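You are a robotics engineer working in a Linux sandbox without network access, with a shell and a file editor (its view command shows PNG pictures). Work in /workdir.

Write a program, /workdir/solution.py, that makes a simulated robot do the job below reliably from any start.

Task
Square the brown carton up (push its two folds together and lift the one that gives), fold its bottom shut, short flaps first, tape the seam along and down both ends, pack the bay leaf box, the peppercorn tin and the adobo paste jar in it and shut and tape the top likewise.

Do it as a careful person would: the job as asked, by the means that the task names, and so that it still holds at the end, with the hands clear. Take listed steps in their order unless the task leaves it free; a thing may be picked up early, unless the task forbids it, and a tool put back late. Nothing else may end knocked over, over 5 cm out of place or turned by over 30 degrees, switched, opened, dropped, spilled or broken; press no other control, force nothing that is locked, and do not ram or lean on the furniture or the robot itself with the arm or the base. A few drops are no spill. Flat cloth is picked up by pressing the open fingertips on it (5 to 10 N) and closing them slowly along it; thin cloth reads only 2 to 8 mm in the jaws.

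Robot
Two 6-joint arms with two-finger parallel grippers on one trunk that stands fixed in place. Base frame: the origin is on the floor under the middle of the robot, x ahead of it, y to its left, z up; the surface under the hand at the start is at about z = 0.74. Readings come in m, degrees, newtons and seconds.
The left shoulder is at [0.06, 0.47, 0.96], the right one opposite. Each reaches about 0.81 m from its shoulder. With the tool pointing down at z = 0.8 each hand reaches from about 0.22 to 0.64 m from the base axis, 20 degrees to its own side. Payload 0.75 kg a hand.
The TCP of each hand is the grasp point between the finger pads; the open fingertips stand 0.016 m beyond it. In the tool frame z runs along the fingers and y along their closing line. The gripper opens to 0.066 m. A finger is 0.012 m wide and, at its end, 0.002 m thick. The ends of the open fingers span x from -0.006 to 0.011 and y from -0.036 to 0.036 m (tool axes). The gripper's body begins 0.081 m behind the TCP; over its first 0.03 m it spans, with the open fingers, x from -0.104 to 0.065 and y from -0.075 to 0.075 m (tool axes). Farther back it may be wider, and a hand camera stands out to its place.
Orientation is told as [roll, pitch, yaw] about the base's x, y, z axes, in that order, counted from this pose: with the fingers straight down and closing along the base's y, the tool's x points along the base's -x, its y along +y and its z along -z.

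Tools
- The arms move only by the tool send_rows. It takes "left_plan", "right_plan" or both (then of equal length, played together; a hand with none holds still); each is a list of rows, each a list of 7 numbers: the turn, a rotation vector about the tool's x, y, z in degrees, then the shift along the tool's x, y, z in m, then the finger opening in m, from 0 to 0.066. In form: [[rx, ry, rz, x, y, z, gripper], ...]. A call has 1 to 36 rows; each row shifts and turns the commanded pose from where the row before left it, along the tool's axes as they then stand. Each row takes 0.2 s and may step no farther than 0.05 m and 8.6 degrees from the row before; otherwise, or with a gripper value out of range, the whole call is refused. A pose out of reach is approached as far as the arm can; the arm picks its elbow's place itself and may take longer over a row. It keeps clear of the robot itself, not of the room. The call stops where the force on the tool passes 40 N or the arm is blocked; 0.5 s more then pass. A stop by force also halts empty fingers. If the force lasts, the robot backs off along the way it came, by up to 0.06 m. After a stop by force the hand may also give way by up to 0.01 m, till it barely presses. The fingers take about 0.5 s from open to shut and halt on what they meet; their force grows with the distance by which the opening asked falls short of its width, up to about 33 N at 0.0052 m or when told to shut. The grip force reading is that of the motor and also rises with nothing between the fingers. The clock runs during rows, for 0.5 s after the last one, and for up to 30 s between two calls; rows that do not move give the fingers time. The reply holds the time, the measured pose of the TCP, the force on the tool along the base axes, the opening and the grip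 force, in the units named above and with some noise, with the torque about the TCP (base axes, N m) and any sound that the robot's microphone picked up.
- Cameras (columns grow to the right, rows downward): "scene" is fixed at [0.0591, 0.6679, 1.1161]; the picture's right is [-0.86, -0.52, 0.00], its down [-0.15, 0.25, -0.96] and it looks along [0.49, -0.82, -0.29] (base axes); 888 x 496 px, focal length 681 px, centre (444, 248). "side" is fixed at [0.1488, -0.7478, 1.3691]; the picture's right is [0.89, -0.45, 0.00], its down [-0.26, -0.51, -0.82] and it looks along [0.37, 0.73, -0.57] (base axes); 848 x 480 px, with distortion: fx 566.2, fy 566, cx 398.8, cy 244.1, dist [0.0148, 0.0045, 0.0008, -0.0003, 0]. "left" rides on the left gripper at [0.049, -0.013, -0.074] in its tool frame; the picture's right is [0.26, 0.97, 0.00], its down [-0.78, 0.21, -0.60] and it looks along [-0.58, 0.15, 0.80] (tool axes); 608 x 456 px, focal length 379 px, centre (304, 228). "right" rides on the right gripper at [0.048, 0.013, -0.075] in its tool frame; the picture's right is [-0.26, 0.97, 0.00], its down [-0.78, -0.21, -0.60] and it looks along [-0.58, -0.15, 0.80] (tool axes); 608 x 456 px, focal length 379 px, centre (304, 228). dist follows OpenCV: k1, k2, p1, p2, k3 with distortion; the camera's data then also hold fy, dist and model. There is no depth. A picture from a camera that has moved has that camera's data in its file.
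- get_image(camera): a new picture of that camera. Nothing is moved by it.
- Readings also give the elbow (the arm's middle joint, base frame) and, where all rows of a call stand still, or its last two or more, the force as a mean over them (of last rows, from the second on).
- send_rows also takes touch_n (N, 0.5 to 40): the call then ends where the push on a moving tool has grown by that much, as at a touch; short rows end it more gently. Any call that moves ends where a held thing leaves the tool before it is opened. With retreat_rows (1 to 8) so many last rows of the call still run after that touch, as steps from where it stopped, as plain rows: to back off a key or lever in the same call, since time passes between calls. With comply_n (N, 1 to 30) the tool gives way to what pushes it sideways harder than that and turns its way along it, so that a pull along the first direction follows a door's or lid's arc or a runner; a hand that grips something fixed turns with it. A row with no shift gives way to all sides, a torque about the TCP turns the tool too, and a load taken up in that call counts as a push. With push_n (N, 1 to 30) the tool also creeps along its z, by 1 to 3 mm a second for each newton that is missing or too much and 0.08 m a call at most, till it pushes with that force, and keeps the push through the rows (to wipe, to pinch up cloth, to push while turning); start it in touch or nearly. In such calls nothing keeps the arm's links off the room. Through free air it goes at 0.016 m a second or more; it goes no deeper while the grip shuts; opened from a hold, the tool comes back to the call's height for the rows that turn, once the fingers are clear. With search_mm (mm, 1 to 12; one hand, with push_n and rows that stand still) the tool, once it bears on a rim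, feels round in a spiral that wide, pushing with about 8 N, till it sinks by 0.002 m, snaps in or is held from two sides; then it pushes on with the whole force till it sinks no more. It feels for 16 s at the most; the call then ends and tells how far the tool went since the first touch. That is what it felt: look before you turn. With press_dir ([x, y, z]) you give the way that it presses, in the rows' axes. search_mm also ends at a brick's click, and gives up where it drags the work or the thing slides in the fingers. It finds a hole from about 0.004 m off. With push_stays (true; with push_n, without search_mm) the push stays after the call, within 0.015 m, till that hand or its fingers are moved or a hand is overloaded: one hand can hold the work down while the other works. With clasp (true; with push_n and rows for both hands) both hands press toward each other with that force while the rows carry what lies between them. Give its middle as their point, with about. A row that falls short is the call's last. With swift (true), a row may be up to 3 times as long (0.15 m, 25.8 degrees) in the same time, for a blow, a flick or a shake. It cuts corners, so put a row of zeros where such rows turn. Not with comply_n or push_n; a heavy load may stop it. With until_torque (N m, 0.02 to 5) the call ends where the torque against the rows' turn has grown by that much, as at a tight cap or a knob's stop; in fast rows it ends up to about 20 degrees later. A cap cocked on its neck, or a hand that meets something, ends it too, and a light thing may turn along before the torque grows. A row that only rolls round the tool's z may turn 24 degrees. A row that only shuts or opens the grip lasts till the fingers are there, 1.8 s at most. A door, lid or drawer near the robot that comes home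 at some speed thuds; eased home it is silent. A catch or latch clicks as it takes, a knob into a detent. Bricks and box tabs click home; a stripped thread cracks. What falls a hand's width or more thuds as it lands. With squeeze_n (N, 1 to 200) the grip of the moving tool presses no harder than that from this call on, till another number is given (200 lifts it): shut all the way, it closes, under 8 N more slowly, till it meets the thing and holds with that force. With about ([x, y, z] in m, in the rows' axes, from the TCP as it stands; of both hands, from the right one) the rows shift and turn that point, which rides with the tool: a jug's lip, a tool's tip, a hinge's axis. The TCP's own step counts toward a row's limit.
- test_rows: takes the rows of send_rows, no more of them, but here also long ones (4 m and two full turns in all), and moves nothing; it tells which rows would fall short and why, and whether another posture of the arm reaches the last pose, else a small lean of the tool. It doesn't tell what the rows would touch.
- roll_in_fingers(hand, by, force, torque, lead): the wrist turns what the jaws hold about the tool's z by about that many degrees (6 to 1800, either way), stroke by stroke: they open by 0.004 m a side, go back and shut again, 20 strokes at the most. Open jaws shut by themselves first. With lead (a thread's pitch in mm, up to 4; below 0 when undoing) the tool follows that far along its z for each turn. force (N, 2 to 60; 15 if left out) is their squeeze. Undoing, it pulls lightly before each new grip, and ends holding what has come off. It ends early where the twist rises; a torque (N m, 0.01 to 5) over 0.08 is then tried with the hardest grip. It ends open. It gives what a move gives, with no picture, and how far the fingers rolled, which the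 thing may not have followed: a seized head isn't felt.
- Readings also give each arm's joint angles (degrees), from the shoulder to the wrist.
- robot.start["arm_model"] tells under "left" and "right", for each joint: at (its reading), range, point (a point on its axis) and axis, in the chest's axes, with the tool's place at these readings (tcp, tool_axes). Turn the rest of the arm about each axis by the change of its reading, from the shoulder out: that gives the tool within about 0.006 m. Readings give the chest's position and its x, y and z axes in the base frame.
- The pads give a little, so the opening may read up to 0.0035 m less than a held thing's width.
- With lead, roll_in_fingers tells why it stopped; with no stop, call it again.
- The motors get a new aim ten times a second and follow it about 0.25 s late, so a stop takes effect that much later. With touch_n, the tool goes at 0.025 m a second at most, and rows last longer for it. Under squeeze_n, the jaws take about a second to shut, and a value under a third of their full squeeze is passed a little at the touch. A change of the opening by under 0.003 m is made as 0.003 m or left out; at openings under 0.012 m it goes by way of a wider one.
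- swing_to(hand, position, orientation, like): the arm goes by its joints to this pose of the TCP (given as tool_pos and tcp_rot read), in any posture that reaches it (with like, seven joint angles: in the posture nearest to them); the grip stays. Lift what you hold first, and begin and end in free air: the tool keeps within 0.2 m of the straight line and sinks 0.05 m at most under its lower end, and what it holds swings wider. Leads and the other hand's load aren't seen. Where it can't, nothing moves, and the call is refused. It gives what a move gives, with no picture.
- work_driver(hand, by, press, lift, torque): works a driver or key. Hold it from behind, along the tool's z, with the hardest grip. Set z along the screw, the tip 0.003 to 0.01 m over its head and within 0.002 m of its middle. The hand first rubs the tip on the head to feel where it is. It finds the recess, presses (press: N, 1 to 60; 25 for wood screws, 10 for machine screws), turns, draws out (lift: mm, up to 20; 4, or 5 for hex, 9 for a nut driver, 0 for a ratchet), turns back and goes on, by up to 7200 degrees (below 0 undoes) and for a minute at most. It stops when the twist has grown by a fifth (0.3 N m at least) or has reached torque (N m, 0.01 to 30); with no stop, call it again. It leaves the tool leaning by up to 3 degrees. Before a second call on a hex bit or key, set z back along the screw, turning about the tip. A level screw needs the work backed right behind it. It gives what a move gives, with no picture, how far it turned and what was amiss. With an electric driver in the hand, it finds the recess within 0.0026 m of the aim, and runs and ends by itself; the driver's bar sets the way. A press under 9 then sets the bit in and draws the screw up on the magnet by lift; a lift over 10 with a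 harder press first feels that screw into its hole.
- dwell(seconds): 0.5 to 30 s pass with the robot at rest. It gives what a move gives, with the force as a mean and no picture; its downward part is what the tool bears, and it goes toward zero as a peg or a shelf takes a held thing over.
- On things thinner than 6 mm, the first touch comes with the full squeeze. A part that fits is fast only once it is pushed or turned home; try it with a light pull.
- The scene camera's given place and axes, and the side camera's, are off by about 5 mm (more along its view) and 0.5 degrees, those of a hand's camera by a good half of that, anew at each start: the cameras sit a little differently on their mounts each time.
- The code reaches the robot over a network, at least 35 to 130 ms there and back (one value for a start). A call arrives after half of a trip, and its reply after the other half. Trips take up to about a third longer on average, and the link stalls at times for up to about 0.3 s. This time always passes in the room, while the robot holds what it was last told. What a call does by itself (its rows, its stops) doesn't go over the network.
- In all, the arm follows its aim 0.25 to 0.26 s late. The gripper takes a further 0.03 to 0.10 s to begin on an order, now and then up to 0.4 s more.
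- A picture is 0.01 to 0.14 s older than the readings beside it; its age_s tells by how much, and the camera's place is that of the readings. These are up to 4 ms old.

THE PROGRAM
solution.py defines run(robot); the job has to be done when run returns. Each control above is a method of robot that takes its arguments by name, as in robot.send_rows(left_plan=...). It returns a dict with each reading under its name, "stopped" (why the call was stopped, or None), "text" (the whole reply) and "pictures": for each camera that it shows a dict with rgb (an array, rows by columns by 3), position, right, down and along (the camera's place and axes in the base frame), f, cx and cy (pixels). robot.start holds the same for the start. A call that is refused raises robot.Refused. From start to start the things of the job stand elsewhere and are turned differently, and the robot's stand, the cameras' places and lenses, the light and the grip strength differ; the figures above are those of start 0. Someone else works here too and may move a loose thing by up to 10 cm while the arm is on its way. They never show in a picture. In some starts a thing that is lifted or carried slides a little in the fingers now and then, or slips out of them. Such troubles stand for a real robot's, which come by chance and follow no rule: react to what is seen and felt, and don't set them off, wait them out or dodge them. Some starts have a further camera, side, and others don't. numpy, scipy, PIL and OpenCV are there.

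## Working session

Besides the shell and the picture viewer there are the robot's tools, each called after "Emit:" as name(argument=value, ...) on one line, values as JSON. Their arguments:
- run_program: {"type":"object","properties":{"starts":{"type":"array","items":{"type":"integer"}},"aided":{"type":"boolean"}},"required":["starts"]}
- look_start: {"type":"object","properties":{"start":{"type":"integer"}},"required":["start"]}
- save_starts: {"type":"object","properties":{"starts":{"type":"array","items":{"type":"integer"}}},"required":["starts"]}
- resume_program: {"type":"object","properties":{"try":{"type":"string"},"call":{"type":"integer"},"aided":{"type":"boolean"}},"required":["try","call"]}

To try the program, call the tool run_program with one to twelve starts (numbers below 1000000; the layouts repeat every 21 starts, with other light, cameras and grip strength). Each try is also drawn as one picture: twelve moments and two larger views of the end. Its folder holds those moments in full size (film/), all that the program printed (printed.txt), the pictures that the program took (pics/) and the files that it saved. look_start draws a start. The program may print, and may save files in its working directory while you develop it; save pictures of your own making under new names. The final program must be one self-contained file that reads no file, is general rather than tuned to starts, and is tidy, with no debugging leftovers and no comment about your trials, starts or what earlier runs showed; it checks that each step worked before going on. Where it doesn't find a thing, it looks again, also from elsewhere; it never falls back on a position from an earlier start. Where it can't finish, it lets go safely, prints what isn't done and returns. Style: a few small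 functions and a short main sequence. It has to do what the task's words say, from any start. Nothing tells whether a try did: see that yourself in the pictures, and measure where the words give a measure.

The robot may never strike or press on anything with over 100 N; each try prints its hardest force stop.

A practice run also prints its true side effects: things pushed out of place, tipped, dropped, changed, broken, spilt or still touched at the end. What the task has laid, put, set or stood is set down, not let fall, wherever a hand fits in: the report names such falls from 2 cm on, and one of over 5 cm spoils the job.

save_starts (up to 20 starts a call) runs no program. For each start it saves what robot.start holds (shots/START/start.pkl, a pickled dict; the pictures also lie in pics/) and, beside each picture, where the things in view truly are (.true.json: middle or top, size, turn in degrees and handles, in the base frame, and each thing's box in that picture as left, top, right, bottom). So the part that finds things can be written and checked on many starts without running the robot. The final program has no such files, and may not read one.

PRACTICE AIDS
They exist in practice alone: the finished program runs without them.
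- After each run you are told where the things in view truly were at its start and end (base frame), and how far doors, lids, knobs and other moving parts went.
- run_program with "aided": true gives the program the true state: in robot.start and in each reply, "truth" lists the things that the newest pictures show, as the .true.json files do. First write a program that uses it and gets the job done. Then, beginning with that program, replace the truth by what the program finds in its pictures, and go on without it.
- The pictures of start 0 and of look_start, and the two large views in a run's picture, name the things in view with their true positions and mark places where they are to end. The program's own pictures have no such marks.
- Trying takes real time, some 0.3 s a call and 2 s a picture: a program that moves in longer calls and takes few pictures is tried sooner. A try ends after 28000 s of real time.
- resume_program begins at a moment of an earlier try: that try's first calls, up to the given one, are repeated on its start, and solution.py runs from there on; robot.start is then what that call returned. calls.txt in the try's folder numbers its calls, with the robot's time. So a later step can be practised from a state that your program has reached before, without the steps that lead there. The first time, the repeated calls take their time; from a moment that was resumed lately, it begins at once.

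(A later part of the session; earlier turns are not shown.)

```bash
cd /workdir; cat src/e_carton.py
```

```text
# ---------------------------------------------------------------- moving and squaring the carton

def slide(rig, flat, place):
    """Presses both fingertips on the middle of the flat carton and slides it over the table."""
    arm, down, way = rig.right, -8 * Z, place - flat.place
    start = with_tip(flat.at(0.075, 0, 0.0125), pointing(flat.yaw + 180, 0), OPEN)
    rig.travel(None, raised(start, 0.07))
    rig.go(None, raised(start, 0.015))
    rig.settle(arm)
    rig.move(right=arm.line(start, (None, None, None, down), step=0.005))
    rig.go(None, (start[0] + way, None, None, down + 2 * unit(way)), 0.008)
    rig.go(None, (arm.goal[0] + arm.miss() * V(1, 1, 0),), 0.008)
    show('slid')
    above = (*arm.at, OPEN, NONE)
    rig.move(right=arm.line(above, raised(above, 0.06), step=0.015))


def swivelled(flat, degrees):
    """The flat carton's site after a turn about the middle of where it bears on the table."""
    return flat.moved(u=0.06, yaw=degrees).moved(u=-0.06)


def swivel(rig, flat, degrees):
    """Turns the flat carton by pushing on an edge of its right end."""
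    side = -np.sign(degrees)
    at = lambda angle, gap=0: with_tip(swivelled(flat, angle).at(0.215, side * (0.132 + gap), 0.004), pointing(flat.yaw + 180, 0))
    rig.travel(None, raised(at(0, 0.015), 0.08))
    rig.go(None, raised(at(0, 0.015), 0.015))
    rig.settle(rig.right)
    rig.go(None, at(0, 0.015), 0.005)
    rig.move(right=rig.right.line(*[at(angle) for angle in np.linspace(0, degrees, 6)], at(degrees, 0.01), step=0.006))
    show('swivelled %.0f' % degrees)
    rig.go(None, raised(rig.right.pose, 0.08), 0.02)


LEFT_EDGE, RIGHT_EDGE = V(-0.002, 0, 0.016), V(0.0025, -OPEN / 2, 0.016)


def at_left_fold(flat, gap=0, height=-0.001, tilt=24, push=NONE):
    """The shut fingers, tilted so that with one corner on the table the other is as high as the crease."""
    axes = frame(flat.u * sind(tilt) - Z * cosd(tilt), -flat.u)
    return with_tip(flat.at(-0.12 - gap, 0, height), axes, 0, push, V(0.007, 0, 0.016))


def at_right_fold(flat, angle, push=NONE, gap=0, lift=0):
    """The outer finger on the right fold, when the walls have risen by an angle."""
    tilt, depth = np.interp(angle, (30, 75), (25, 16)), np.interp(angle, (12, 45), (-0.0035, 0.004))
    fold = flat.at(0.112 + WIDE * cosd(angle) + gap, 0, 0.005 + WIDE * sind(angle) + lift)
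    axes = frame(-flat.u * sind(tilt) - Z * cosd(tilt), -flat.v)
    return with_tip(fold, axes, OPEN, push, RIGHT_EDGE - Z * depth)


def squeezing(flat, angle, lift=0, tilt=24, force=21):
    """Both hands pushing the two folds together along the line between them."""
    force = np.interp(angle, (12, 22, 45, 90), (force, 12, 6, 4))
    push = force * unit(flat.axes @ V(LONG + WIDE * cosd(angle), 0, WIDE * sind(angle)))
    down = -Z * np.interp(angle, (15, 30), (5, 1))
    return (at_left_fold(flat, tilt=np.interp(angle, (30, 75), (tilt, 38)), push=flat.u * (push @ flat.u) + down),
            at_right_fold(flat, angle, -push, lift=np.interp(angle, (15, 60), (lift, -0.003))))


def meet_right_fold(rig, flat, height):
    """Brings the right fingertip against its fold at just a height; returns the lift that it takes to get there."""
    lift = height - TABLE - 0.0082
    for _ in range(5):
        rig.go(None, at_right_fold(flat, 0, gap=0.02, lift=lift), 0.005)
        rig.go(None, at_right_fold(flat, 0, lift=lift), 0.005)
        wrong = rig.right.point(RIGHT_EDGE)[2] - height
        say('    meet %.1f' % (wrong * 1000))
        if abs(wrong) < 0.0007:
            break
        lift -= 0.8 * wrong
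    return lift


def spring_open(rig, flat):
    """Pushes the folds together at their creases and lifts the right one till it gives; returns how the fingers are set."""
    span = lambda: np.linalg.norm(rig.right.point(RIGHT_EDGE) - rig.left.point(LEFT_EDGE))
    rig.go(None, at_right_fold(flat, 0, -4 * Z, gap=0.023, lift=-0.009), 0.004)
    table = np.clip(rig.right.point(RIGHT_EDGE)[2] - 0.00085, TABLE - 0.004, TABLE + 0.004)
    for height, tilt, force in ((0.0093, 24, 21), (0.0085, 21, 24), (0.0102, 24, 26), (0.009, 27, 26)):
        lift = meet_right_fold(rig, flat, table + height)
        rig.go(*squeezing(flat, 0, lift, tilt, force))
        before = span()
        rig.move(*zip(*[squeezing(flat, angle, lift, tilt, force) for angle in range(2, 17, 2)]))
        show('probe table %.1f span %.1f shrink %.1f' % ((table - TABLE) * 1000, before * 1000, (before - span()) * 1000))
        if 0.0025 < before - span() < 0.009:
            return lift, tilt
        rig.move(*zip(*[squeezing(flat, angle, lift, tilt, force * angle / 16) for angle in range(14, -1, -2)]))
    raise Trouble('the folds did not give')


def square(rig, flat, first):
    """Raises the walls of the lying carton from an angle to well past square, from which they spring back."""
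    left, right = rig.left, rig.right
    rig.travel(at_left_fold(flat, 0.01, 0.09), at_right_fold(flat, first, gap=0.015, lift=0.09))
    rig.go(at_left_fold(flat, 0.008, 0.012), at_right_fold(flat, first, gap=0.015, lift=0.01), 0.02)
    rig.settle(left, right)
    rig.go(at_left_fold(flat, 0.008, push=-5 * Z), at_right_fold(flat, first, gap=0.015), 0.004)
    flat, setting = flat.moved(u=-0.008), ()
    if first < 6:
        first, setting = 16, spring_open(rig, flat)
    else:
        rig.go(None, at_right_fold(flat, first), 0.005)
        rig.go(*squeezing(flat, first))
    for angles in (range(2, 31, 2), range(33, 85, 3)):
        if angles[-1] > first:
            rig.move(*zip(*[squeezing(flat, angle, *setting) for angle in angles if angle > first]))
            show('arc')
            if max(np.linalg.norm(arm.miss()) for arm in rig.arms) > 0.022:
                raise Trouble('the walls did not rise with the fingers')
    pressing = lambda angle: at_right_fold(flat, angle, lift=-0.004, push=(
        -Z * np.interp(angle, (85, 95, 105, 120), (10, 7, 4, 2.5)) - flat.u * np.interp(angle, (85, 105), (2, 0))))
    rig.go(None, pressing(84))
    show('press')
    rig.move(left=left.line(*[at_left_fold(flat, gap, height, 38) for gap, height in ((0.01, 0.006), (0.04, 0.09), (0.15, 0.17))]))
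    rig.move(right=[pressing(angle) for angle in np.linspace(87, 138, 18)])
    rig.wait(6)
    show('over')
    rig.move(right=[at_right_fold(flat, angle, lift=0.002) for angle in np.linspace(135, 90, 16)])
    rig.move(right=right.line(at_right_fold(flat, 90, gap=0.004, lift=0.01),
                              at_right_fold(flat, 90, gap=0.02, lift=0.07), step=0.012))
    show('free')


def clasping(site, height, angle, offset, roll, gap=0, force=0):
    """Both hands on the end walls of a carton that is turned by an angle about its length."""
    axes = site.axes @ turn(X, angle)
    middle = site.at(0, 0, height) + axes @ offset
    left = frame(site.u * cosd(9) - Z * sind(9), -site.v)
    right = axes @ turn(X, roll) @ frame(-X * cosd(10) - Z * sind(10), -Z)
    return (with_tip(middle - site.u * (END + gap), left, 0, site.u * force, V(0.002, 0, 0.0165)),
            with_tip(middle + site.u * (END + gap), right, 0.054, -site.u * force, V(0.004, 0, 0.0165)))


# How the carton lies before and after, its turn about its length, where it is clasped, the right hand's roll.
Tumble = namedtuple('Tumble', 'before after angle offset roll')
UPEND = Tumble('lying', 'inverted', -90, V(0, -0.02, 0.04), -24)
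SHIFT = Tumble('inverted', 'inverted', 0, V(0, 0.03, 0.02), -114)
LAY_BACK = Tumble('inverted', 'lying', 90, V(0, 0.04, 0.018), -114)
STAND_UP = Tumble('lying', 'upright', 90, V(0, 0.032, 0.035), -114)


def tumbling(site, how, done, gap=0, force=0):
    """The clasp before or after a tumble."""
    return clasping(site, MIDDLE[how.after if done else how.before], how.angle * done, how.offset, how.roll, gap, force)


def check_clasp(rig):
    span = np.linalg.norm(rig.right.point(TIP) - rig.left.point(TIP))
    show('clasp %.0f' % (span * 1000))
    if span < 2 * END - 0.012:
        raise Trouble('the carton has slipped from between the hands')


def tumble(rig, start, end, how):
    """Clasps the carton by its end walls, lifts it, gives it a quarter turn and sets it down."""
    rig.travel(*[raised(pose, 0.1) for pose in tumbling(start, how, False, 0.06)], (EASY_WRIST, V(0, 0, 1.5, 1.5, 1.5, 0)))
    rig.go(*tumbling(start, how, False, 0.02))
    rig.settle(*rig.arms)
    rig.go(*tumbling(start, how, False), 0.007)
    rig.go(*tumbling(start, how, False, 0, 10))
    lifting = [(start, height, 0) for height in np.linspace(MIDDLE[how.before], 0.17, 10)[1:]]
    turning = [(start.toward(end, t), 0.17, how.angle * t) for t in np.linspace(0, 1, 19)[1:]]
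    for stages in (lifting[:3], lifting[3:], turning):
        check_clasp(rig)
        rig.move(*zip(*[clasping(*stage, how.offset, how.roll, 0, 10) for stage in stages]))
    check_clasp(rig)
    rig.go(*tumbling(end, how, True, 0, 10), 0.007)
    show('down')
    rig.go(*tumbling(end, how, True))
    rig.go(*tumbling(end, how, True, 0.02), 0.007)
    rig.go(*[raised(pose, 0.125) for pose in tumbling(end, how, True, 0.07)])
    show('free')


def steering(site, wall, gap=0, force=0):
    """Two fingertips on opposite walls, the left one on the wall that faces so many degrees from the carton's yaw."""
    line, veer = heading(site.yaw + wall), 0.3 * (site.yaw + wall - 95)
    reach = gap + (SIDE_WALL if wall % 180 else END)
    return [with_tip(site.place + line * side * reach, axes, 0, -line * side * force)
            for side, axes in ((1, pointing(veer - 72, 72)), (-1, pointing(veer + 100, 62)))]


def steer(rig, start, end):
    """Holds the carton between two fingertips and moves it over the table, by a quarter turn at most."""
    wall = 90 * round((95 - (start.yaw + end.yaw) / 2) / 90)
    rig.travel(*[raised(pose, 0.13) for pose in steering(start, wall, 0.03)])
    rig.go(*steering(start, wall, 0.015), 0.02)
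    rig.settle(*rig.arms)
    rig.go(*steering(start, wall), 0.006)
    rig.go(*steering(start, wall, 0, 8))
    show('clasp')
    count = 2 + int(max(abs(end.yaw - start.yaw) / 3.5, np.linalg.norm(end.place - start.place) / 0.007))
    rig.move(*zip(*[steering(start.toward(end, t), wall, 0, 8) for t in np.linspace(0, 1, count)]))
    show('turned')
    rig.go(*steering(end, wall))
    rig.go(*steering(end, wall, 0.02), 0.007)
    rig.go(*[raised(pose, 0.14) for pose in steering(end, wall, 0.035)])
```

```bash
cd /workdir; cat src/f_flaps.py src/g_tape.py
```

```text
# ---------------------------------------------------------------- folding the flaps

def on_flap(rim, inward, angle, radius, along=0):
    """A point on the outer face of the flap that folds toward inward, and the way a push folds it."""
    is_short = abs(inward @ rim.u) > 0.5
    hinge = rim.at(0, along, -0.0037) - inward * 0.111 if is_short else rim.at(along, 0) - inward * 0.076
    normal = inward * cosd(angle) - Z * sind(angle)
    return hinge + (inward * sind(angle) + Z * cosd(angle)) * radius - normal * 0.002, normal


def crease_force(angle):
    """The push near its edge that a new long flap takes; a short one takes two thirds of it."""
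    return np.interp(angle, (0, 15, 25, 36, 52), (0, 8, 8, 6.5, 5))


def pad_on(point, inward, across, push=NONE, lean=0, gap=0.03):
    """Fingers down, with the end of the outer pad on a flap."""
    axes = frame(-inward * sind(lean) - Z * cosd(lean), across)
    return with_tip(point + (inward * cosd(lean) - Z * sind(lean)) * gap / 2, axes, gap, push)


def left_on_short(rim, angle, share=1):
    point, normal = on_flap(rim, rim.u, angle, np.interp(angle, (20, 80), (0.058, 0.05)))
    return with_tip(point, pointing(rim.yaw, 66), 0, normal * 0.62 * crease_force(angle) * share)


def right_on_short(rim, inward, angle, share=1):
    point, normal = on_flap(rim, inward, angle, np.interp(angle, (30, 90), (0.062, 0.05)), 0.01)
    return pad_on(point, inward, -rim.v, normal * 0.62 * crease_force(angle) * share)


def fold_short_flaps(rig, rim):
    """Folds both at once, so that the light carton stays put, then bends each past level."""
    left, right = rig.left, rig.right
    both = lambda angle: (left_on_short(rim, angle), right_on_short(rim, -rim.u, angle))
    rig.travel(*[raised(pose, 0.06) for pose in both(-18)])
    rig.go(*both(-18))
    rig.settle(left, right)
    show('ready')
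    for angles in (np.arange(-12, 31, 3), np.arange(33, 81, 3)):
        rig.move(*zip(*[both(angle) for angle in angles]))
        show('short')
    rig.move(left=left.line(raised(left_on_short(rim.moved(u=-0.1), 0), 0.05),
                            after=[left_on_short(rim, angle, 0) for angle in range(72, 0, -8)]))
    show('left off')
    for inward, first in ((-rim.u, 81), (rim.u, 24)):
        if first < 80:
            start = right_on_short(rim, inward, first, 0)
            rig.move(right=right.line(raised(start, 0.04), start, step=0.02))
        rig.move(right=[right_on_short(rim, inward, angle, np.interp(angle, (40, 80), (0, 1.2)))
                        for angle in range(first, 116, 4)])
        rig.wait(6)
        show('deep')
        back = [right_on_short(rim, inward, angle, 0) for angle in range(105, 40, -8)]
        rig.move(right=right.line(raised(back[-1], 0.06), after=back))
        show('back')


def wedging(rim, depth, grip, down=0, back=0):
    axes = frame(-Z * cosd(7) - rim.v * sind(7), -rim.v)
    return with_tip(rim.at(0, 0.028, -depth), axes, grip, -Z * down - rim.v * back)


def left_on_near(rim, angle, strength=0):
    point, normal = on_flap(rim, rim.v, angle, np.interp(angle, (20, 65), (0.061, 0.052)), -0.008)
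    axes = pointing(rim.yaw + 56, np.interp(angle, (0, 40, 70), (68, 62, 58)))
    return with_tip(point, axes, 0, normal * crease_force(angle) * strength)


def fold_near_flap(rig, rim):
    """The right hand's fingers, wedged between the short flaps, hold them down till the near flap traps them."""
    left, right = rig.left, rig.right
    rig.travel(raised(left_on_near(rim, -30), 0.1), wedging(rim, -0.12, 0.048))
    rig.move(left=left.line(left_on_near(rim, -20)),
             right=right.line(wedging(rim, -0.035, 0.048), wedging(rim, -0.012, 0.048)))
    rig.settle(left, right)
    grip = OPEN
    rig.go(None, wedging(rim, -0.012, grip))
    show('open')
    for depth in np.arange(-0.008, 0.029, 0.004):
        if right.opening < grip - 0.007:
            grip = right.opening + 0.004
        rig.go(None, wedging(rim, depth, grip, np.interp(depth, (-0.008, -0.004, 0.004, 0.012, 0.028), (4, 8, 11, 10, 5))))
        show('wedge')
    rig.go(left_on_near(rim, 0), None, 0.007)
    rig.follow(lambda angle, strength: (left_on_near(rim, angle, strength),
                                        wedging(rim, depth, grip, 5, 0.9 * strength * crease_force(angle) * cosd(angle))),
               (7, 14, 21, 28, 36, 45, 54, 63, 72), 1.25)
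    rig.wait(2)
    rig.move([left_on_near(rim, angle) for angle in range(65, -11, -6)], [wedging(rim, depth, grip, 5)])
    rig.move(left.line(raised(left_on_near(rim, -30), 0.08), step=0.012),
             right.line(wedging(rim, 0.022, 0.03), wedging(rim, -0.11, 0.03), step=0.012))
    show('out')


def bracing(rim, gap=0, force=0):
    return with_tip(rim.at(-0.012, -0.0775 - gap, -0.012), pointing(rim.yaw + 56, 68), 0, rim.v * force)


def right_on_far(rim, angle, strength=0, gap=0.03):
    point, normal = on_flap(rim, -rim.v, angle, np.interp(angle, (50, 90), (0.064, 0.052)), -0.005)
    push = normal * strength * crease_force(angle) - Z * np.interp(angle, (0, 15, 45, 80, 90), (0, 4, 1, 1, 3.5))
    return pad_on(point, -rim.v, -rim.u, push, np.interp(angle, (50, 80), (0, -12)), gap)


def holding(rim, angle=90, down=8):
    """The left hand's near finger on the near flap; when that is level, its far finger is on the far flap."""
    point, normal = on_flap(rim, rim.v, angle, np.interp(angle, (40, 90), (0.062, 0.047)), -0.085)
    axes = pointing(rim.yaw + 20, 48)
    push = normal * np.interp(angle, (30, 90), (0, 6)) - Z * down
    return with_tip(point, axes, OPEN, push, V(0.007, -OPEN / 2, 0.016))


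def fold_long_flaps(rig, rim, first):
    """Folds the far flap on from an angle against the bracing left hand, which then shuts the near one and holds both."""
    left, right = rig.left, rig.right
    before = right_on_far(rim, first - 10)[:3]
    rig.travel(raised(bracing(rim, 0.04), 0.13), raised(right_on_far(rim, 10), 0.06))
    rig.move(left=left.line(bracing(rim, 0.03), bracing(rim, 0.02)), right=right.line(raised(before, 0.04), before))
    rig.settle(left, right)
    rig.go(bracing(rim), right_on_far(rim, first), 0.007)
    rig.follow(lambda angle, strength: (bracing(rim, 0, strength * crease_force(angle) * cosd(angle)),
                                        right_on_far(rim, angle, strength)),
               [angle for angle in (7, 14, 22, 30, 40, 50, 60, 70, 80) if angle > first], 1)
    rig.move(left.line(bracing(rim), step=0.007), right.line(right_on_far(rim, 90, 0.9), right_on_far(rim, 90, 0.9, 0), step=0.005))
    away = bracing(rim, 0.03)
    rig.move(left=left.line(away, (away[0] + V(0, 0.12, 0.12),)))
    ready = holding(rim, 25, 0)
    rig.travel((ready[0] + V(0, 0.06, 0.08), ready[1], OPEN), None)
    rig.move(left=left.line(raised(ready, 0.03), ready))
    rig.settle(left)
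    show('left ready')
    rig.move(left=[holding(rim, angle, 0) for angle in range(27, 91, 3)])
    rig.go(holding(rim), None)
    show('held')
    rig.move(right=right.line(raised(right.pose, 0), raised(right.pose, 0.1), step=0.012))
    show('out')


# ---------------------------------------------------------------- taping

HANDLE = V(-0.048, -0.017, 0.029)                # where the gun is gripped, in its frame
HELD = frame(X * sind(41) - Z * cosd(41), -X).T  # its axes in the tool's frame once it bears on the hand
ROLLER = HELD @ V(0.189, -0.0335, 0)             # its roller's middle then
GUN_LOAD = (0.48, V(-0.055, 0.015, 0.04))


def pivoting(gun, angle, grip=0):
    """The hand on the handle when the gun is raised by an angle about its nose, which rests on the table."""
    return gun.points(HANDLE + V(1 - cosd(angle), 0, sind(angle)) * 0.19), gun.axes @ DOWN, grip, NONE


def take_gun(rig, gun):
    """Grips the handle from above and lets the gun swing in the fingers till it bears on the hand."""
    arm = rig.right
    send(rig, arm, raised(pivoting(gun, 0, OPEN), 0.15))
    gun = hover_over(rig, arm, GUN, gun, raised(pivoting(gun, 0, OPEN), 0.11))
    grasp = pivoting(gun, 0, 0.05)
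    rig.go(None, raised(grasp, 0.04))
    rig.settle(arm)
    rig.go(None, grasp, 0.012)
    rig.settle(arm)
    rig.move(right=[pivoting(gun, 0)] * 3, squeeze_n=200)
    show('shut', 1)
    if not 0.017 < arm.opening < 0.028:
        raise Trouble('the tape gun is not in the fingers')
    arm.load = (0.25, NONE)
    rig.move(right=[pivoting(gun, angle) for angle in range(4, 41, 4)])
    arm.load = GUN_LOAD
    rig.go(None, raised(arm.pose, 0.07), 0.015)
    show('lifted', 1)
    rig.look(arm)


def lay_gun_down(rig, gun):
    arm = rig.right
    arm.lever = NONE
    rig.travel(None, raised(pivoting(gun, 44), 0.07))
    rig.go(None, raised(pivoting(gun, 44), 0.02), 0.02)
    rig.settle(arm)
    rig.go(None, pivoting(gun, 44), 0.007)
    arm.load = (0.25, NONE)
    rig.move(right=[pivoting(gun, angle) for angle in range(41, -1, -3)])
    arm.load = (0, NONE)
    rig.go(None, pivoting(gun, 0))
    show('laid', 1)
    rig.move(right=[pivoting(gun, 0, 0.05)] * 3)
    rig.go(None, raised(arm.pose, 0.14), 0.02)


def rolling(rim, u, z, push=NONE):
    """The hand's pose for the gun, nose down, with its roller over the seam's line."""
    return with_tip(rim.at(u, 0, z), frame(-rim.v, -Z * cosd(2) + rim.u * sind(2)) @ HELD.T, 0, push, ROLLER)


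def tape_half(rig, rim):
    """Rolls tape up the right end wall and along the seam to past its middle."""
    arm = rig.right
    arm.lever = ROLLER
    at = lambda *where: rolling(rim, *where)
    roller = lambda: (arm.at[0] + arm.at[1] @ arm.lever - rim.place) @ rim.axes
    rig.travel(None, at(0.2, 0.04))
    show('nose down', 1)
    rig.look(arm)
    rig.go(None, at(0.145, -0.034), 0.02)
    rig.settle(arm)
    rig.go(None, at(0.131, -0.034), 0.005)
    for u in (0.122, 0.117, 0.112):
        rig.go(None, at(u, -0.034, -9 * rim.u), 0.005)
        if 'rip' in rig.heard:
            break
    show(f'wall {u:.3f} {roller()}', 1)
    rig.go(None, at(u, -0.008, Z - 9 * rim.u), 0.004)
    show('up', 1)
    rig.go(None, at(0.138, -0.008), 0.006)
    rig.move(right=arm.line(at(0.136, 0.033), at(0.093, 0.033), step=0.02))
    rig.settle(arm)
    rig.move(right=arm.line(at(0.093, 0.021), at(0.093, 0.02, -6 * Z), step=0.005))
    show(f'top {roller()}', 1)
    rig.go(None, at(-0.02, 0.02, -rim.u - 6 * Z), 0.006)
    show('rolled', 1)
    rig.move(right=arm.line(at(-0.02, 0.036), at(0.02, 0.07), at(0.2, 0.07), step=0.015))
    show('off', 1)


def take_hold(rig, rim):
    arm = rig.left
    rig.travel(raised(holding(rim), 0.08), None)
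    rig.go(raised(holding(rim), 0.015), None)
    rig.settle(arm)
    rig.go(holding(rim), None, 0.005)


def let_go(rig, rim):
    rig.move(left=rig.left.line(raised(holding(rim), 0), raised(holding(rim.moved(u=-0.06)), 0.08), step=0.015))
```

```bash
cd /workdir; cat src/h_plan.py src/i_pack.py
```

```text
# ---------------------------------------------------------------- choosing where to work

HAND_POINTS = np.vstack([block(*[np.linspace(low, high, 2 + int((high - low) / 0.035)) for low, high in part]) for part in (
    ((-0.017, 0.027), (-0.075, 0.075), (-0.1, -0.076)), ((0.027, 0.068), (-0.035, 0.035), (-0.095, -0.073)),
    ((-0.04, 0.035), (-0.035, 0.035), (-0.23, -0.1)), ((-0.12, -0.063), (-0.045, 0.045), (-0.142, -0.1)))])
FLAT_RIM = flat_outline()[0][::3] * V(1, 1, 0)


def rim_points(kind):
    """Points round the foot of a thing."""
    *half, radius, _ = kind.hull
    steps = block(np.linspace(-1, 1, 9), (-1, 1), [0]), block((-1, 1), np.linspace(-1, 1, 9), [0])
    return np.array([step * V(*half, 0) + radius * unit(step) for step in np.vstack(steps)])


def over(value, limit, scale):
    return (max(0.0, value - limit) / scale) ** 2


class Room:
    """Where the things stand, and between which distances from the robot there is known to be bare table."""

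    def __init__(self, front, back):
        self.front, self.back, self.things = front, back, {}

    def note(self, kind, site):
        self.things[kind.name] = (kind, site)
        return site

    def site(self, kind):
        return self.things[kind.name][1]

    def gap(self, points, without=()):
        """The least distance from points to a thing; below zero within one."""
        least = 1.0
        for kind, site in self.things.values():
            if not any(kind is other for other in without):
                *half, radius, top = kind.hull
                local = (points - site.place) @ site.axes
                beyond = np.abs(local[:, :2]) - half
                side = np.linalg.norm(np.maximum(beyond, 0), axis=1) + np.minimum(beyond.max(1), 0) - radius
                up = local[:, 2] - top
                least = min(least, np.where(np.minimum(side, up) > 0, np.hypot(side, up), np.maximum(side, up)).min())
        return least

    def crowding(self, points, without=()):
        """A cost that grows as a thing's foot comes near other things or the back of the table."""
        return over(-self.gap(points, without), -0.022, 0.008) + over(points[:, 0].max(), self.back - 0.005, 0.008)

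    def strain(self, side, pose, without=(), margin=0.018):
        """A cost that grows as a hand nears the end of its reach, a straight wrist, the robot's own frame or a thing."""
        p, R, grip = pose[:3]
        wrist = p - R[:, 2] * HAND
        span, q = np.linalg.norm(wrist - SHOULDER[side]), posture(side, p, R)
        hand = p + np.vstack([HAND_POINTS, *finger_points(grip)]) @ R.T
        joints = 30 if q is None else over(0.3, q[4], 0.05) + over(q[1], JOINT_MAX[1] - 0.06, 0.02)
        return (joints + over(span, 0.568, 0.008) + over(0.2, span, 0.02)
                + over(np.interp(wrist[2], (0.91, 0.97), (0.17, 0.14)), wrist[0], 0.015) * (side == 'left')
                + over(-self.gap(hand, without), -margin, 0.008))

    def strains(self, pairs, without=()):
        return [self.strain(side, pose, without) for pair in pairs for side, pose in zip(SHOULDER, pair)]


def best_site(costs, liked, seeds, leeway=V(0.05, 0.05, 10), present=None):
    """The site with the least sum of costs, and otherwise nearest to one that is liked; the present one if that will do."""
    site = lambda x: Site(liked.place + V(x[0], x[1], 0), liked.yaw + x[2])
    score = lambda x: -sum(costs(site(x))) - np.sum((x / leeway) ** 2)
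    x = max((climb(score, V(*seed), V(0.03, 0.03, 8)) for seed in seeds), key=score)
    say('    site', site(x).place[:2].round(3), '%.0f' % site(x).yaw, 'cost %.1f' % -score(x), {i: round(float(c), 1) for i, c in enumerate(costs(site(x))) if c > 0.5}, present and 'present %.1f' % -score(V(*(present.place - liked.place)[:2], present.yaw - liked.yaw)) or '')
    if present and score(V(*(present.place - liked.place)[:2], present.yaw - liked.yaw)) > score(x) - 1.5:
        return present
    return site(x)


SEEDS = [(0, 0, 0), (-0.06, -0.03, 0), (0.03, -0.02, -15), (0, -0.05, 20)]
HOME = Site(V(0.41, -0.18, TABLE), -98)


def squaring_site(room, start, without=()):
    """Where both hands get at the flat carton's folds and can clasp it once it is open; it is slid there, then swivelled."""
    def costs(flat):
        pairs = [(at_left_fold(flat, 0.008), at_right_fold(flat, 0, gap=0.015)),
                 (at_left_fold(flat, 0.018, 0.002, 38), at_right_fold(flat, 138)),
                 tumbling(flat.moved(u=-0.008), UPEND, False, 0.02)]
        slid = swivelled(flat, start.yaw - flat.yaw)
        return [*room.strains(pairs, without), over(room.front + 0.08, flat.place[0], 0.01), 1.5 * (abs(flat.yaw - start.yaw) > 0.1),
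                *[room.crowding(site.points(FLAT_RIM), without) for site in (start.toward(slid, 0.6), slid, flat)]]
    seeds = [(0, -0.03, start.yaw + 95), (-0.03, -0.07, start.yaw + 95), *SEEDS]
    return best_site(costs, Site(V(0.4, -0.11, TABLE), -95), seeds, V(0.05, 0.05, 20), start)


def closing_poses(rim):
    return [(left_on_short(rim, 80), right_on_short(rim, -rim.u, -18)), (left_on_near(rim, -30), wedging(rim, -0.12, OPEN)),
            (left_on_near(rim, 72), rolling(rim, 0.2, 0.07)), (bracing(rim, 0.02), right_on_far(rim, -10)),
            (holding(rim), rolling(rim, -0.02, 0.07))]


def closing_site(room, lie, without, present=None):
    """Where the upper flaps can be shut and taped."""
    def costs(box):
        return [*room.strains(closing_poses(box.moved(z=MIDDLE[lie] + RIM)), without),
                room.crowding(box.points(rim_points(BOX)), without)]
    return best_site(costs, HOME, SEEDS, present=present)


def landing_site(room, how, liked, free):
    """Where near a liked site a tumble can end, with some free space between the carton and other things."""
    def costs(box):
        foot = box.points(rim_points(BOX))
        return [*room.strains([tumbling(box, how, True, gap) for gap in (0, 0.035)], [GUN]), room.crowding(foot, [GUN]),
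                over(-room.gap(foot, [GUN]), -free, 0.015)]
    return best_site(costs, liked, SEEDS[:1], V(0.04, 0.05, 8))


def lying_site(room):
    def costs(box):
        pairs = [tumbling(box, LAY_BACK, True, 0.02), tumbling(box, STAND_UP, False, 0.02)]
        return [*room.strains(pairs, [GUN]), room.crowding(box.points(block((-END, 0, END), (-0.055, 0.127), [0])), [GUN])]
    return best_site(costs, HOME, SEEDS)


def turning_site(room, height):
    """Where the carton can be turned end for end."""
    def costs(box):
        pairs = [steering(Site(box.at(0, 0, height), yaw), wall, 0.015) for yaw, wall in ((-130, 180), (-130, 270), (-220, 270), (-220, 360))]
        return [*room.strains(pairs, [GUN]), room.crowding(box.points(drum(0, 0, math.hypot(END, SIDE_WALL), [0])), [GUN])]
    return best_site(costs, HOME, SEEDS[:2])


def parking_site(room, home, flat, boxes):
    """Where near its home the gun is out of the way of the flat carton and the right hand."""
    poses = [at_right_fold(flat, 0, gap=0.015)] + [tumbling(box, how, done, 0.03)[1] for box, how, done in boxes]

    def costs(gun):
        alone = Room(room.front, room.back)
        alone.note(GUN, gun)
        return [*[alone.strain('right', pose, margin=0.022) for pose in poses], over(home.place[1] - gun.place[1], 0.19, 0.005),
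                over(-alone.gap(flat.points(FLAT_RIM)), -0.03, 0.008), alone.strain('right', raised(pivoting(gun, 44), 0.07), [GUN])]
    return best_site(costs, home, [(0, 0, 0), (0, -0.18, 0)], V(0.02, 0.1, 5))


# ---------------------------------------------------------------- packing

# The fingers tilt along the thing's azimuth and grip it off its middle by along; lean and veer help them to reach.
Grasp = namedtuple('Grasp', 'side azimuth tilt along lean veer', defaults=(0, 0))
PACKING_TILT = 27
LIFT = {'left': 0.08, 'right': 0.2}              # the right hand has to pass over the carton
SLOTS = {BAY.name: (-1, 1), TIN.name: (1, 1), JAR.name: (1, -1)}      # corners of the carton


def grasping(kind, item, grasp, grip=OPEN):
    way = heading(grasp.azimuth)
    axes = turn(way, grasp.lean) @ pointing(grasp.azimuth + grasp.veer, grasp.tilt)
    return item.at(0, 0, kind.hull[3] - 0.009) + way * grasp.along, axes, grip, NONE


def grasp_cost(room, kind, item, grasp):
    pose = grasping(kind, item, grasp)
    stages = pose, raised(pose, LIFT[grasp.side])
    if any(inverse(grasp.side, *stage[:2]) is None for stage in stages):
        return 1000.0
    return float(max(room.strain(grasp.side, stage, (kind, TRAY), 0.013) for stage in stages))


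def packing_grasp(room, kind, item):
    """The cost of the best grasp with which the right hand can put a thing into the carton, and that grasp."""
    radial = bearing(item.place - SHOULDER['right'])
    azimuths = (item.yaw, item.yaw + 180) if kind.period else radial + np.arange(-60, 61, 15)
    grasps = [Grasp('right', azimuth, PACKING_TILT + more, 0.02 * (kind is BAY)) for azimuth in azimuths for more in (0, 7, 14)]
    unease = lambda grasp: 1 - cosd(grasp.azimuth - radial) + over(grasp.tilt, PACKING_TILT, 7)
    return min((grasp_cost(room, kind, item, grasp) + unease(grasp), grasp) for grasp in grasps)


def fetching_grasp(room, kind, item):
    """Likewise for any grasp of either hand that will do to bring the thing nearer."""
    grasps = []
    for side, tilt, lean in itertools.product(SHOULDER, (5, 20, 30, 40, 48), (0, -7, 7, -14, 14, -20, 20)):
        if kind.period:
            ways = itertools.product((item.yaw, item.yaw + 180), (0, -0.025, 0.025), (0, -12, 12))
        else:
            ways = [(bearing(item.place - SHOULDER[side]) + turned, 0, 0) for turned in range(-90, 91, 15)]
        grasps += [Grasp(side, azimuth, tilt, along, lean, veer) for azimuth, along, veer in ways]
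    unease = lambda grasp: np.sum((V(*grasp[2:]) / V(45, 0.03, 10, 10)) ** 2)
    return min((grasp_cost(room, kind, item, grasp) + unease(grasp) + 0.3 * (1 - cosd(grasp.azimuth - bearing(item.place - SHOULDER[grasp.side]))), grasp) for grasp in grasps)


def halfway(room, kind, grasp):
    """The cost of the best free spot where the right hand can take a thing over, that spot, and the grasp that sets it down."""
    tray, best = room.site(TRAY), (np.inf, None, None)
    for x, y, yaw in itertools.product(np.arange(room.front + 0.04, room.back - 0.03, 0.015),
                                       np.arange(-0.01, 0.19, 0.015), (35, 55, 75, 95)):
        item = Site(V(x, y, TABLE), yaw)
        foot = item.points(rim_points(kind))
        on_tray = np.all(np.abs((foot - tray.place) @ tray.axes)[:, :2] < V(0.069, 0.114))
        cost = over(-room.gap(foot, (kind, TRAY) if on_tray else (kind,)), -0.018, 0.005) + ((y - 0.07) / 0.1) ** 2
        if cost < min(best[0], 8):
            cost += min(grasp_cost(room, kind, item, Grasp('right', yaw, PACKING_TILT + more, 0.02 * (kind is BAY))) + more / 7
                        for more in (0, 7))
            for azimuth in (yaw, yaw - 180) if kind.period else (yaw - 40, yaw - 130):
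                way = Grasp(grasp.side, azimuth, grasp.tilt, grasp.along)
                best = min(best, (cost + grasp_cost(room, kind, item, way), item, way), key=lambda choice: choice[0])
    return best


def route(room, kind):
    """The cost of packing a thing, its first grasp, and the spot and grasp to set it down with if it needs a second."""
    direct = *packing_grasp(room, kind, room.site(kind)), None
    if direct[0] < 3:
        return direct
    cost, grasp = fetching_grasp(room, kind, room.site(kind))
    further, *relay = halfway(room, kind, grasp)
    return direct if direct[0] < 3 + cost + further else (3 + cost + further, grasp, relay)


def check_held(arm, kind):
    if not 0.042 < arm.opening < 0.058:
        raise Trouble(f'the {kind.name} is not in the fingers')


def pick(rig, arm, kind, item, grasp):
    send(rig, arm, raised(grasping(kind, item, grasp), LIFT[arm.side]))
    item = hover_over(rig, arm, kind, item, raised(grasping(kind, item, grasp), 0.06))
    pose = grasping(kind, item, grasp)
    rig.one(arm, arm.line(raised(pose, 0.03)))
    rig.settle(arm)
    rig.one(arm, arm.line(pose, step=0.008))
    rig.settle(arm)
    rig.one(arm, [(*pose[:2], 0, NONE)] * 6, squeeze_n=9 if kind is BAY else 16)
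    show('gripped', kind)
    check_held(arm, kind)
    rig.one(arm, arm.line(raised(arm.pose, 0.03), raised(arm.pose, LIFT[arm.side]), step=0.018))
    show('lifted', kind)
    check_held(arm, kind)
    rig.look(arm)


def put_down(rig, arm, kind, item, grasp):
    pose = grasping(kind, item, grasp, 0)
    send(rig, arm, raised(pose, LIFT[arm.side]))
    rig.one(arm, arm.line(raised(pose, 0.02), step=0.02))
    rig.settle(arm)
    rig.one(arm, arm.line(raised(pose, -0.002), step=0.005))
    show('put', kind)
    check_held(arm, kind)
    rig.one(arm, arm.line(*[(None, None, OPEN)] * 4, raised((*pose[:2], OPEN), LIFT[arm.side]), step=0.015))
    show('let go', kind)


def put_in(rig, kind, box):
    """Lowers a thing between the open flaps, moves it over to its corner and lets go of it on the floor."""
    arm, (end, side) = rig.right, SLOTS[kind.name]
    axes = box.axes @ pointing(90 * side, PACKING_TILT)
    at = lambda u, v, z, lean=0: (box.at(end * u, side * v, kind.hull[3] - 0.005 + z), turn(box.v, -end * lean) @ axes)
    way_in = [at(0, 0.018, 0.155), at(0, 0.041, 0.135), at(0, 0.042, 0.06), at(0.04, 0.042, 0.025, 9)]
    rig.travel(None, (*at(0, 0.018, 0.2), 0))
    rig.settle(arm)
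    rig.move(right=arm.line(*way_in, step=0.012))
    rig.settle(arm)
    show('in', kind)
    rig.move(right=arm.line(at(0.04, 0.042, 0.003, 9), step=0.005))
    show('floor', kind)
    check_held(arm, kind)
    rig.move(right=arm.line(*[(None, None, 0.062)] * 4, at(0.04, 0.042, 0.04, 9), *way_in[2::-1], at(0, 0.018, 0.21), step=0.012))
    show('packed', kind)
```

```bash
cd /workdir; cat src/k_job.py dev/h2.py
```

```text
# ---------------------------------------------------------------- the job

class Job:
    """The steps of the job. Each sees what came of it, and can be begun again after trouble."""

    def __init__(self, rig):
        self.rig = rig
        self.guesses = []               # what the carton may be like, the likeliest first
        self.in_hand = None             # the arm that holds something, and how to put that back
        self.waiting = [BAY, TIN, JAR]

    def survey(self):
        rig = self.rig
        flat, views = calibrate(rig)
        foot = flat.points(FLAT_RIM)[:, 0]
        room = self.room = Room(min(0.29, foot.min()), foot.max() + 0.02)
        if room.back < 0.57:
            behind = V(room.back, HOME.place[1], TABLE)
            room.back = max(room.back, bare_depth(view_from(rig, rig.right, behind + V(-0.17, 0, 0.42), behind), behind))
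        say('    front %.3f back %.3f (%.3f)' % (room.front, room.back, foot.max() + 0.02))
        for arm, kind, side in ((rig.right, GUN, V(0.45, -0.57, TABLE)), (rig.left, TRAY, V(0.48, 0.15, TABLE))):
            room.note(kind, look_for(rig, arm, kind, find(views, kind, side, 0.3) or Site(side, 0)))
        for kind in self.waiting:
            room.note(kind, look_for(rig, rig.left, kind, find(views, kind, room.site(TRAY).place, 0.15) or room.site(TRAY)))
        park(rig, rig.left)
        self.gun_home, self.carton = room.site(GUN), Carton(flat, 'lying', STANDING, True, 88)

    def make_room(self):
        """Chooses where to work, and moves the gun aside if it is in the way there."""
        room = self.room
        squaring = squaring_site(room, self.carton.site, [GUN])
        self.closing = {'inverted': closing_site(room, 'inverted', [GUN]),
                        'upright': closing_site(room, 'upright', [GUN, *self.waiting])}
        self.landing = {'inverted': landing_site(room, UPEND, self.closing['inverted'], 0), 'lying': lying_site(room),
                        'upright': landing_site(room, STAND_UP, self.closing['upright'], 0.07)}
        clasps = [(squaring, UPEND, False), (self.landing['inverted'], UPEND, True),
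                  (self.landing['lying'], STAND_UP, False), (self.landing['upright'], STAND_UP, True)]
        self.parking = parking_site(room, self.gun_home, squaring, clasps)
        if not parking_site(room, room.site(GUN), squaring, clasps[:2]).near(room.site(GUN), 0.012, 5):
            self.fetch_gun()
            self.lay_gun(self.parking)

    def fetch_gun(self):
        gun = self.room.note(GUN, look_for(self.rig, self.rig.right, GUN, self.room.site(GUN)))
        self.in_hand = self.rig.right, lambda: self.lay_gun(gun)
        take_gun(self.rig, gun)

    def lay_gun(self, site):
        lay_gun_down(self.rig, self.room.note(GUN, site))
        self.in_hand = None

    def return_gun(self):
        while not self.room.note(GUN, look_for(self.rig, self.rig.right, GUN, self.room.site(GUN))).near(self.gun_home, 0.025, 15):
            self.fetch_gun()
            self.lay_gun(self.gun_home)
            raise Trouble('the tape gun was not in its place')

    def see(self, arms=None):
        """Finds the carton again, and which of the guesses about it is right."""
        for _ in range(3):
            self.views = carton_views(self.rig, arms or self.rig.arms, self.guesses[0])
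            fits = [fit_carton(self.views, guess) for guess in self.guesses]
            _, share, self.carton = max(fits, key=lambda fit: fit[0])
            told(BOX, self.carton.site, '')
            if share > 0.4 and self.carton.site.near(self.guesses[0].site, 0.05, 360):
                self.guesses = [self.carton]
                return self.carton
            self.guesses = [guess.but(site=Site(self.carton.site.place, guess.site.yaw)) for guess in self.guesses]
        raise Trouble('the carton is not seen as it should be')

    def expect(self, **changes):
        """Notes what a move should make of the carton, beside what it was before."""
        self.guesses = [self.carton.but(**changes), self.carton]

    def bring(self, goal, distance=0.015, degrees=6):
        """Moves the carton to a site: carries it while it is still limp, and steers it over the table once it is stiff."""
        for _ in range(4):
            before = self.carton
            if before.site.near(goal, distance, degrees):
                return
            self.expect(site=goal)
            if before.open_below and before.flaps != SHUT:
                tumble(self.rig, before.site, goal, SHIFT)
            else:
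                steer(self.rig, before.rim.moved(z=-0.025), self.guesses[0].rim.moved(z=-0.025))
            self.see()
        raise Trouble('the carton could not be moved to its place')

    def place_flat(self):
        for tries in range(7):
            flat = look_for(self.rig, self.rig.right, FLAT, self.carton.site.moved(u=0.075)).moved(u=-0.075)
            self.carton = self.carton.but(site=flat, skew=90)
            goal = squaring_site(self.room, flat)
            if flat.near(goal, 0.006 + 0.002 * tries, 2 + 0.5 * tries):
                return
            slid = swivelled(goal, flat.yaw - goal.yaw)
            if abs(goal.yaw - flat.yaw) > 2 and flat.near(slid, 0.025, 1):
                self.expect(site=swivelled(flat, goal.yaw - flat.yaw))
                swivel(self.rig, flat, goal.yaw - flat.yaw)
            else:
                self.expect(site=slid)
                slide(self.rig, flat, slid.place)
            self.carton = self.guesses[0]
        raise Trouble('the flat carton could not be moved to its place')

    def square_up(self):
        for _ in range(3):
            if self.carton.lie != 'lying' or self.carton.skew < 5:
                return
            if self.carton.skew > 80:
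                self.place_flat()
            self.guesses = [self.carton.but(skew=skew) for skew in (0, 40, 85)]
            square(self.rig, self.carton.site, min(84, 90 - self.carton.skew))
            self.see()
        raise Trouble('the carton does not stay square')

    def upend(self):
        self.square_up()
        self.turn_over(UPEND)

    def turn_over(self, how):
        before = self.carton
        if before.lie == how.before:
            self.expect(site=self.landing[how.after], lie=how.after, flaps=STANDING, open_below=how is UPEND,
                        skew=before.skew * (how is UPEND))
            tumble(self.rig, before.site, self.landing[how.after], how)
            self.see()
        if self.carton.lie != how.after:
            raise Trouble('the carton did not turn over')

    def shut(self):
        """Folds the upper flaps, and leaves the left hand holding the long ones down."""
        rig = self.rig
        self.bring(closing_site(self.room, self.carton.lie, [GUN, BOX], self.carton.site))
        for before, after, fold in ((STANDING, SHORT_IN, fold_short_flaps), (SHORT_IN, NEAR_IN, fold_near_flap)):
            if self.carton.flaps == before:
                self.expect(flaps=after)
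                fold(rig, self.carton.rim)
                if self.see().flaps != after:
                    raise Trouble('a flap did not stay folded')
        before = self.carton
        if before.flaps == SHUT:
            return take_hold(rig, before.rim)
        self.guesses = [before.but(flaps=flaps) for flaps in (SHUT, AJAR, NEAR_IN)]
        fold_long_flaps(rig, before.rim, 30 * (before.flaps == AJAR))
        if self.see([rig.right]).flaps != SHUT:
            raise Trouble('the long flaps are not shut')

    def tape_end(self, last=False):
        """Shuts the carton, and tapes the right half of its seam and the end wall below that."""
        rig = self.rig
        self.shut()
        rim = self.carton.rim
        say('    gaps before', tape_gaps(self.views, rim))
        self.guesses = [self.carton, self.carton.but(flaps=AJAR)]
        self.fetch_gun()
        tape_half(rig, rim)
        let_go(rig, rim)
        self.lay_gun(self.gun_home if last else self.parking)
        if self.see().flaps != SHUT:
            raise Trouble('the tape does not hold the flaps')
        say('    tape gaps', tape_gaps(self.views, self.carton.rim))

    def turn_round(self):
        lie = self.carton.lie
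        middle = turning_site(self.room, MIDDLE[lie] + RIM - 0.025).place
        for site in (Site(middle, -130), Site(middle, -220), self.closing[lie].moved(yaw=-180)):
            if self.carton.site.yaw > site.yaw - 8:
                self.bring(site, 0.02, 8)
        self.carton = self.carton.but(site=self.carton.site.moved(yaw=180))
        self.guesses = [self.carton]

    def next_to_pack(self):
        """The first thing that can be packed with ease, or else the easiest, and its route."""
        routes = []
        for kind in self.waiting:
            routes.append((*route(self.room, kind), kind))
            say('    route', kind.name, '%.1f' % routes[-1][0], routes[-1][1], routes[-1][2] and (routes[-1][2][0].place[:2], routes[-1][2][1]))
            if routes[-1][0] < 9:
                break
        cost, grasp, relay, kind = min(routes, key=lambda choice: choice[0])
        if cost > 200:
            raise Trouble(f'the {kind.name} is out of reach')
        return kind, grasp, relay

    def pack_one(self):
        rig, room = self.rig, self.room
        room.note(BOX, self.carton.site)
        for _ in range(4):
            kind, grasp, relay = self.next_to_pack()
            arm = getattr(rig, grasp.side)
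            park(rig, rig.left if arm is rig.right else rig.right)
            before = room.site(kind)
            item = room.note(kind, look_for(rig, arm, kind, before))
            if not item.near(before, 0.02, 360) or kind.period and abs(sind(item.yaw - before.yaw)) > 0.17:
                continue
            self.in_hand = arm, lambda: put_down(rig, arm, kind, item, grasp)
            pick(rig, arm, kind, item, grasp)
            if relay:
                put_down(rig, arm, kind, room.note(kind, relay[0]), relay[1])
                self.in_hand = None
                continue
            put_in(rig, kind, self.carton.site)
            self.in_hand = None
            self.waiting.remove(kind)
            del room.things[kind.name]
            view = view_from(rig, arm, self.carton.site.at(0, 0, 0.38), self.carton.site.place, 40)
            (rough := find([view], kind, self.carton.site.place, 0.13)) and refit([view], kind, rough)
            return self.see()
        raise Trouble(f'the {kind.name} could not be brought to the carton')

    def withdraw(self):
        """Lifts both hands clear, and puts back what one of them holds."""
        rig = self.rig
        rig.move(*[arm.line(*way_out(arm), step=0.015) for arm in rig.arms])
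        for arm in rig.arms:
            rig.anchor(arm)
        if self.in_hand:
            (arm, put_back), self.in_hand = self.in_hand, None
            if arm.grip == 0 and arm.opening > 0.012:
                put_back()
            arm.load, arm.lever = (0, NONE), NONE

    def insist(self, step, *details):
        """Tries a step till it works; after trouble, withdraws and looks at the carton first."""
        for tries in range(4):
            try:
                if tries:
                    self.withdraw()
                    if self.guesses:
                        self.see()
                return step(*details)
            except Trouble as error:
                trouble = error
                say('TROUBLE', error, '@', [f.name for f in traceback.extract_tb(error.__traceback__)][1:])
        raise trouble
import os, pickle, time, traceback, io
np.set_printoptions(precision=3, suppress=True, linewidth=170)
DRY = False
FITS = []
LOG = open('log.txt', 'w')
def say(*a, **k): print(*a, **k, file=LOG, flush=True)
class Spy:
    def __init__(s, robot, first=0):
        s.robot = robot; s.start = robot.start; s.Refused = robot.Refused; s.n = first; s.log = []; s.truth = {}; s.rig = None; s.rep = robot.start; s.note('start', {}, robot.start)
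    def note(s, name, kw, rep):
        for t in rep.get('truth', []):
            n = t['name'].replace('brown carton ', ''); old = s.truth.get(n)
            if old and 'centre' in t and n in ('bay leaf box', 'peppercorn tin', 'adobo paste jar', 'pink tray', 'leaflet', 'red tape gun', 'brown carton'):
                far = all(np.linalg.norm(V(*r[h + '_tool_pos']) - c) > (0.13 if 'tin' in n or 'jar' in n or 'bay' in n else 0.22) for r in (rep, s.rep) if 'left_tool_pos' in r for h in ('left', 'right') for c in (V(*t['centre']), V(*old['centre'])))
                if (far or n in ('pink tray', 'leaflet')) and np.linalg.norm(V(*t['centre']) - old['centre']) > 0.006: say('    MOVED', n, old['centre'], t['centre'], old['yaw'], t['yaw'], t['tilt'], 'calls', old['call'], s.n)
            s.truth[n] = dict(t, call=s.n)
        if 'left_tool_pos' in rep: s.rep = rep
        arms = {a.side: pickle.loads(pickle.dumps(a.__dict__)) for a in (s.rig.left, s.rig.right)} if s.rig else None
        s.log.append(dict(call=s.n, name=name, kw={k: v for k, v in kw.items() if 'plan' not in k}, arms=arms,
                          rep={k: ({c: {a: b for a, b in p.items() if a != 'rgb'} for c, p in v.items()} if k == 'pictures' else v) for k, v in rep.items()}))
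        if name not in ('start', 'get_image'):
            for line in rep['text'].split('\n'):
                if line.strip() and not line.startswith(('t:', 'left_', 'right_', 'chest', 'left joints', 'right joints', 'truth', 'stops so far')): say('    call', s.n, line[:230])
    def __getattr__(s, name):
        def call(**kw):
            rep = getattr(s.robot, name)(**kw); s.n += 1; s.note(name, kw, rep); return rep
        return call
NAMES = {'tray': 'pink tray', 'tape gun': 'red tape gun', 'flat carton': 'brown carton'}
def told(kind, site, text):
    T = SPY.truth; out = ['      saw', kind.name, site.place[:2], '%.1f' % site.yaw]
    if kind is BOX and 'left wall' in T and 'right wall' in T:
        a, b = V(*T['left wall']['centre']), V(*T['right wall']['centre']); t = dict(centre=(a + b) / 2, yaw=bearing(b - a), call=min(T['left wall']['call'], T['right wall']['call']))
        text += ' w %.1f' % T['left wall']['now'] + ' | ' + ' | '.join(FITS); FITS.clear()
    else: t = T.get(NAMES.get(kind.name, kind.name))
    if t:
        c = V(*t['centre']) + (heading(t['yaw']) * 0.075 if kind is FLAT else 0)
        out += ['err', ((site.place - c)[:2] * 1000).round().astype(int), '%.1f' % ((site.yaw - t['yaw'] + 90) % 180 - 90) if kind.period else '', 'old' if t['call'] < SPY.n - 4 else '']
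    say(*out, text)
def show(tag='', thing=None):
    T = SPY.truth; g = lambda n: T.get(n, {}).get('now'); c = T.get('brown carton', {}); r = SPY.rig
    f = lambda v: '/'.join('-' if x is None else f'{x:.0f}' for x in v)
    out = [f"[{SPY.n}] {tag} t={SPY.rep['t']:.0f}"] + [f"{a.side[0]}:e{f((a.at[0] - a.goal[0]) * 1000)} F{f(a.force)} o{a.opening * 1000:.0f}" + (f' J{f(np.degrees(a.reading - a.target))}' if np.abs(a.reading - a.target).max() > 0.1 else '') for a in (r.left, r.right)]
    if T: out += ['w', g('left wall'), 'b', f([g(n + ' bottom flap') for n in ('left', 'right', 'front', 'back')]), 't', f([g(n + ' top flap') for n in ('left', 'right', 'front', 'back')]), f(V(*c.get('centre', (0, 0, 0))) * 1000), f([c.get('yaw'), c.get('tilt')])]
    t = T.get('red tape gun' if thing == 1 else thing.name) if thing else None
    if t:
        arm = min(r.arms, key=lambda a: np.linalg.norm(a.at[0] - t['centre'])); p, R = arm.at
        out += ['|', f(V(*t['centre']) * 1000), f([t['yaw'], t['tilt']]), 'in hand', f(R.T @ (V(*t['centre']) - p) * 1000), 'old' if t['call'] != SPY.n else '']
    say(*out)
def pack_state(x):
    if isinstance(x, Site): return ('@site', x.place, x.yaw)
    if isinstance(x, Room): return ('@room', x.front, x.back, {n: pack_state(s) for n, (k, s) in x.things.items()})
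    if isinstance(x, Carton): return ('@carton', pack_state(x.site), *x[1:])
    if isinstance(x, Kind): return ('@kind', x.name)
    if isinstance(x, list): return [pack_state(v) for v in x]
    if isinstance(x, dict): return {k: pack_state(v) for k, v in x.items() if k not in ('rig', 'views')}
    return x
def unpack_state(x):
    if isinstance(x, tuple) and x and isinstance(x[0], str) and x[0] == '@site': return Site(*x[1:])
    if isinstance(x, tuple) and x and isinstance(x[0], str) and x[0] == '@room':
        r = Room(*x[1:3]); [r.note(k, unpack_state(x[3][k.name])) for k in (BAY, TIN, JAR, TRAY, GUN, BOX) if k.name in x[3]]; return r
    if isinstance(x, tuple) and x and isinstance(x[0], str) and x[0] == '@carton': return Carton(unpack_state(x[1]), *x[2:])
    if isinstance(x, tuple) and x and isinstance(x[0], str) and x[0] == '@kind': return next(k for k in (BAY, TIN, JAR) if k.name == x[1])
    if isinstance(x, list): return [unpack_state(v) for v in x]
    if isinstance(x, dict): return {k: unpack_state(v) for k, v in x.items()}
    return x
def checkpoint(name, job):
    r = SPY.rig
    r.wait(0.5) if SPY.log[-1]['name'] == 'get_image' else None
    pickle.dump(dict(call=SPY.n, arms={a.side: a.__dict__ for a in r.arms}, truth=SPY.truth, state=pack_state(job.__dict__)), open(f'ck_{name}.pkl', 'wb'))
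    say('CHECKPOINT', name, SPY.n)
def steps_of(job):
    face = lambda p: [(p + 'tape1', job.tape_end), (p + 'spin', job.turn_round), (p + 'tape2', lambda: job.tape_end(p == 't_'))]
    return [('survey', job.survey), ('plan', job.make_room), ('square', job.square_up), ('upend', job.upend), *face('b_'),
            ('back', lambda: job.turn_over(LAY_BACK)), ('stand', lambda: job.turn_over(STAND_UP)), *[(f'pack{i}', job.pack_one) for i in (1, 2, 3)], *face('t_'), ('gun', job.return_gun)]
def run(robot):
    global SPY
    here = os.getcwd().split('start')[-1]
    ck = pickle.load(open(f'/workdir/runs/{RESUME[0]}_start{here}/ck_{RESUME[1]}.pkl', 'rb')) if RESUME else None
    SPY = Spy(robot, ck['call'] if ck else 0); rig = SPY.rig = Rig(SPY); job = SPY.job = Job(rig)
    if ck:
        SPY.truth = {**ck['truth'], **SPY.truth}; job.__dict__.update(unpack_state(ck['state']))
        for a in rig.arms: a.__dict__.update(ck['arms'][a.side])
    todo = steps_of(job)
    names = [n for n, _ in todo]
    try:
        for name, step in todo[names.index(RESUME[1]) + 1 if RESUME else 0:]:
            job.insist(step); checkpoint(name, job)
            if name == STOP: break
    except Exception: say('FAILED', *[l for l in traceback.format_exc().split('\n') if 'File' in l or 'Error' in l or 'Trouble' in l][-6:], sep='\n')
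    finally: pickle.dump(SPY.log, open('log.pkl', 'wb'))
```

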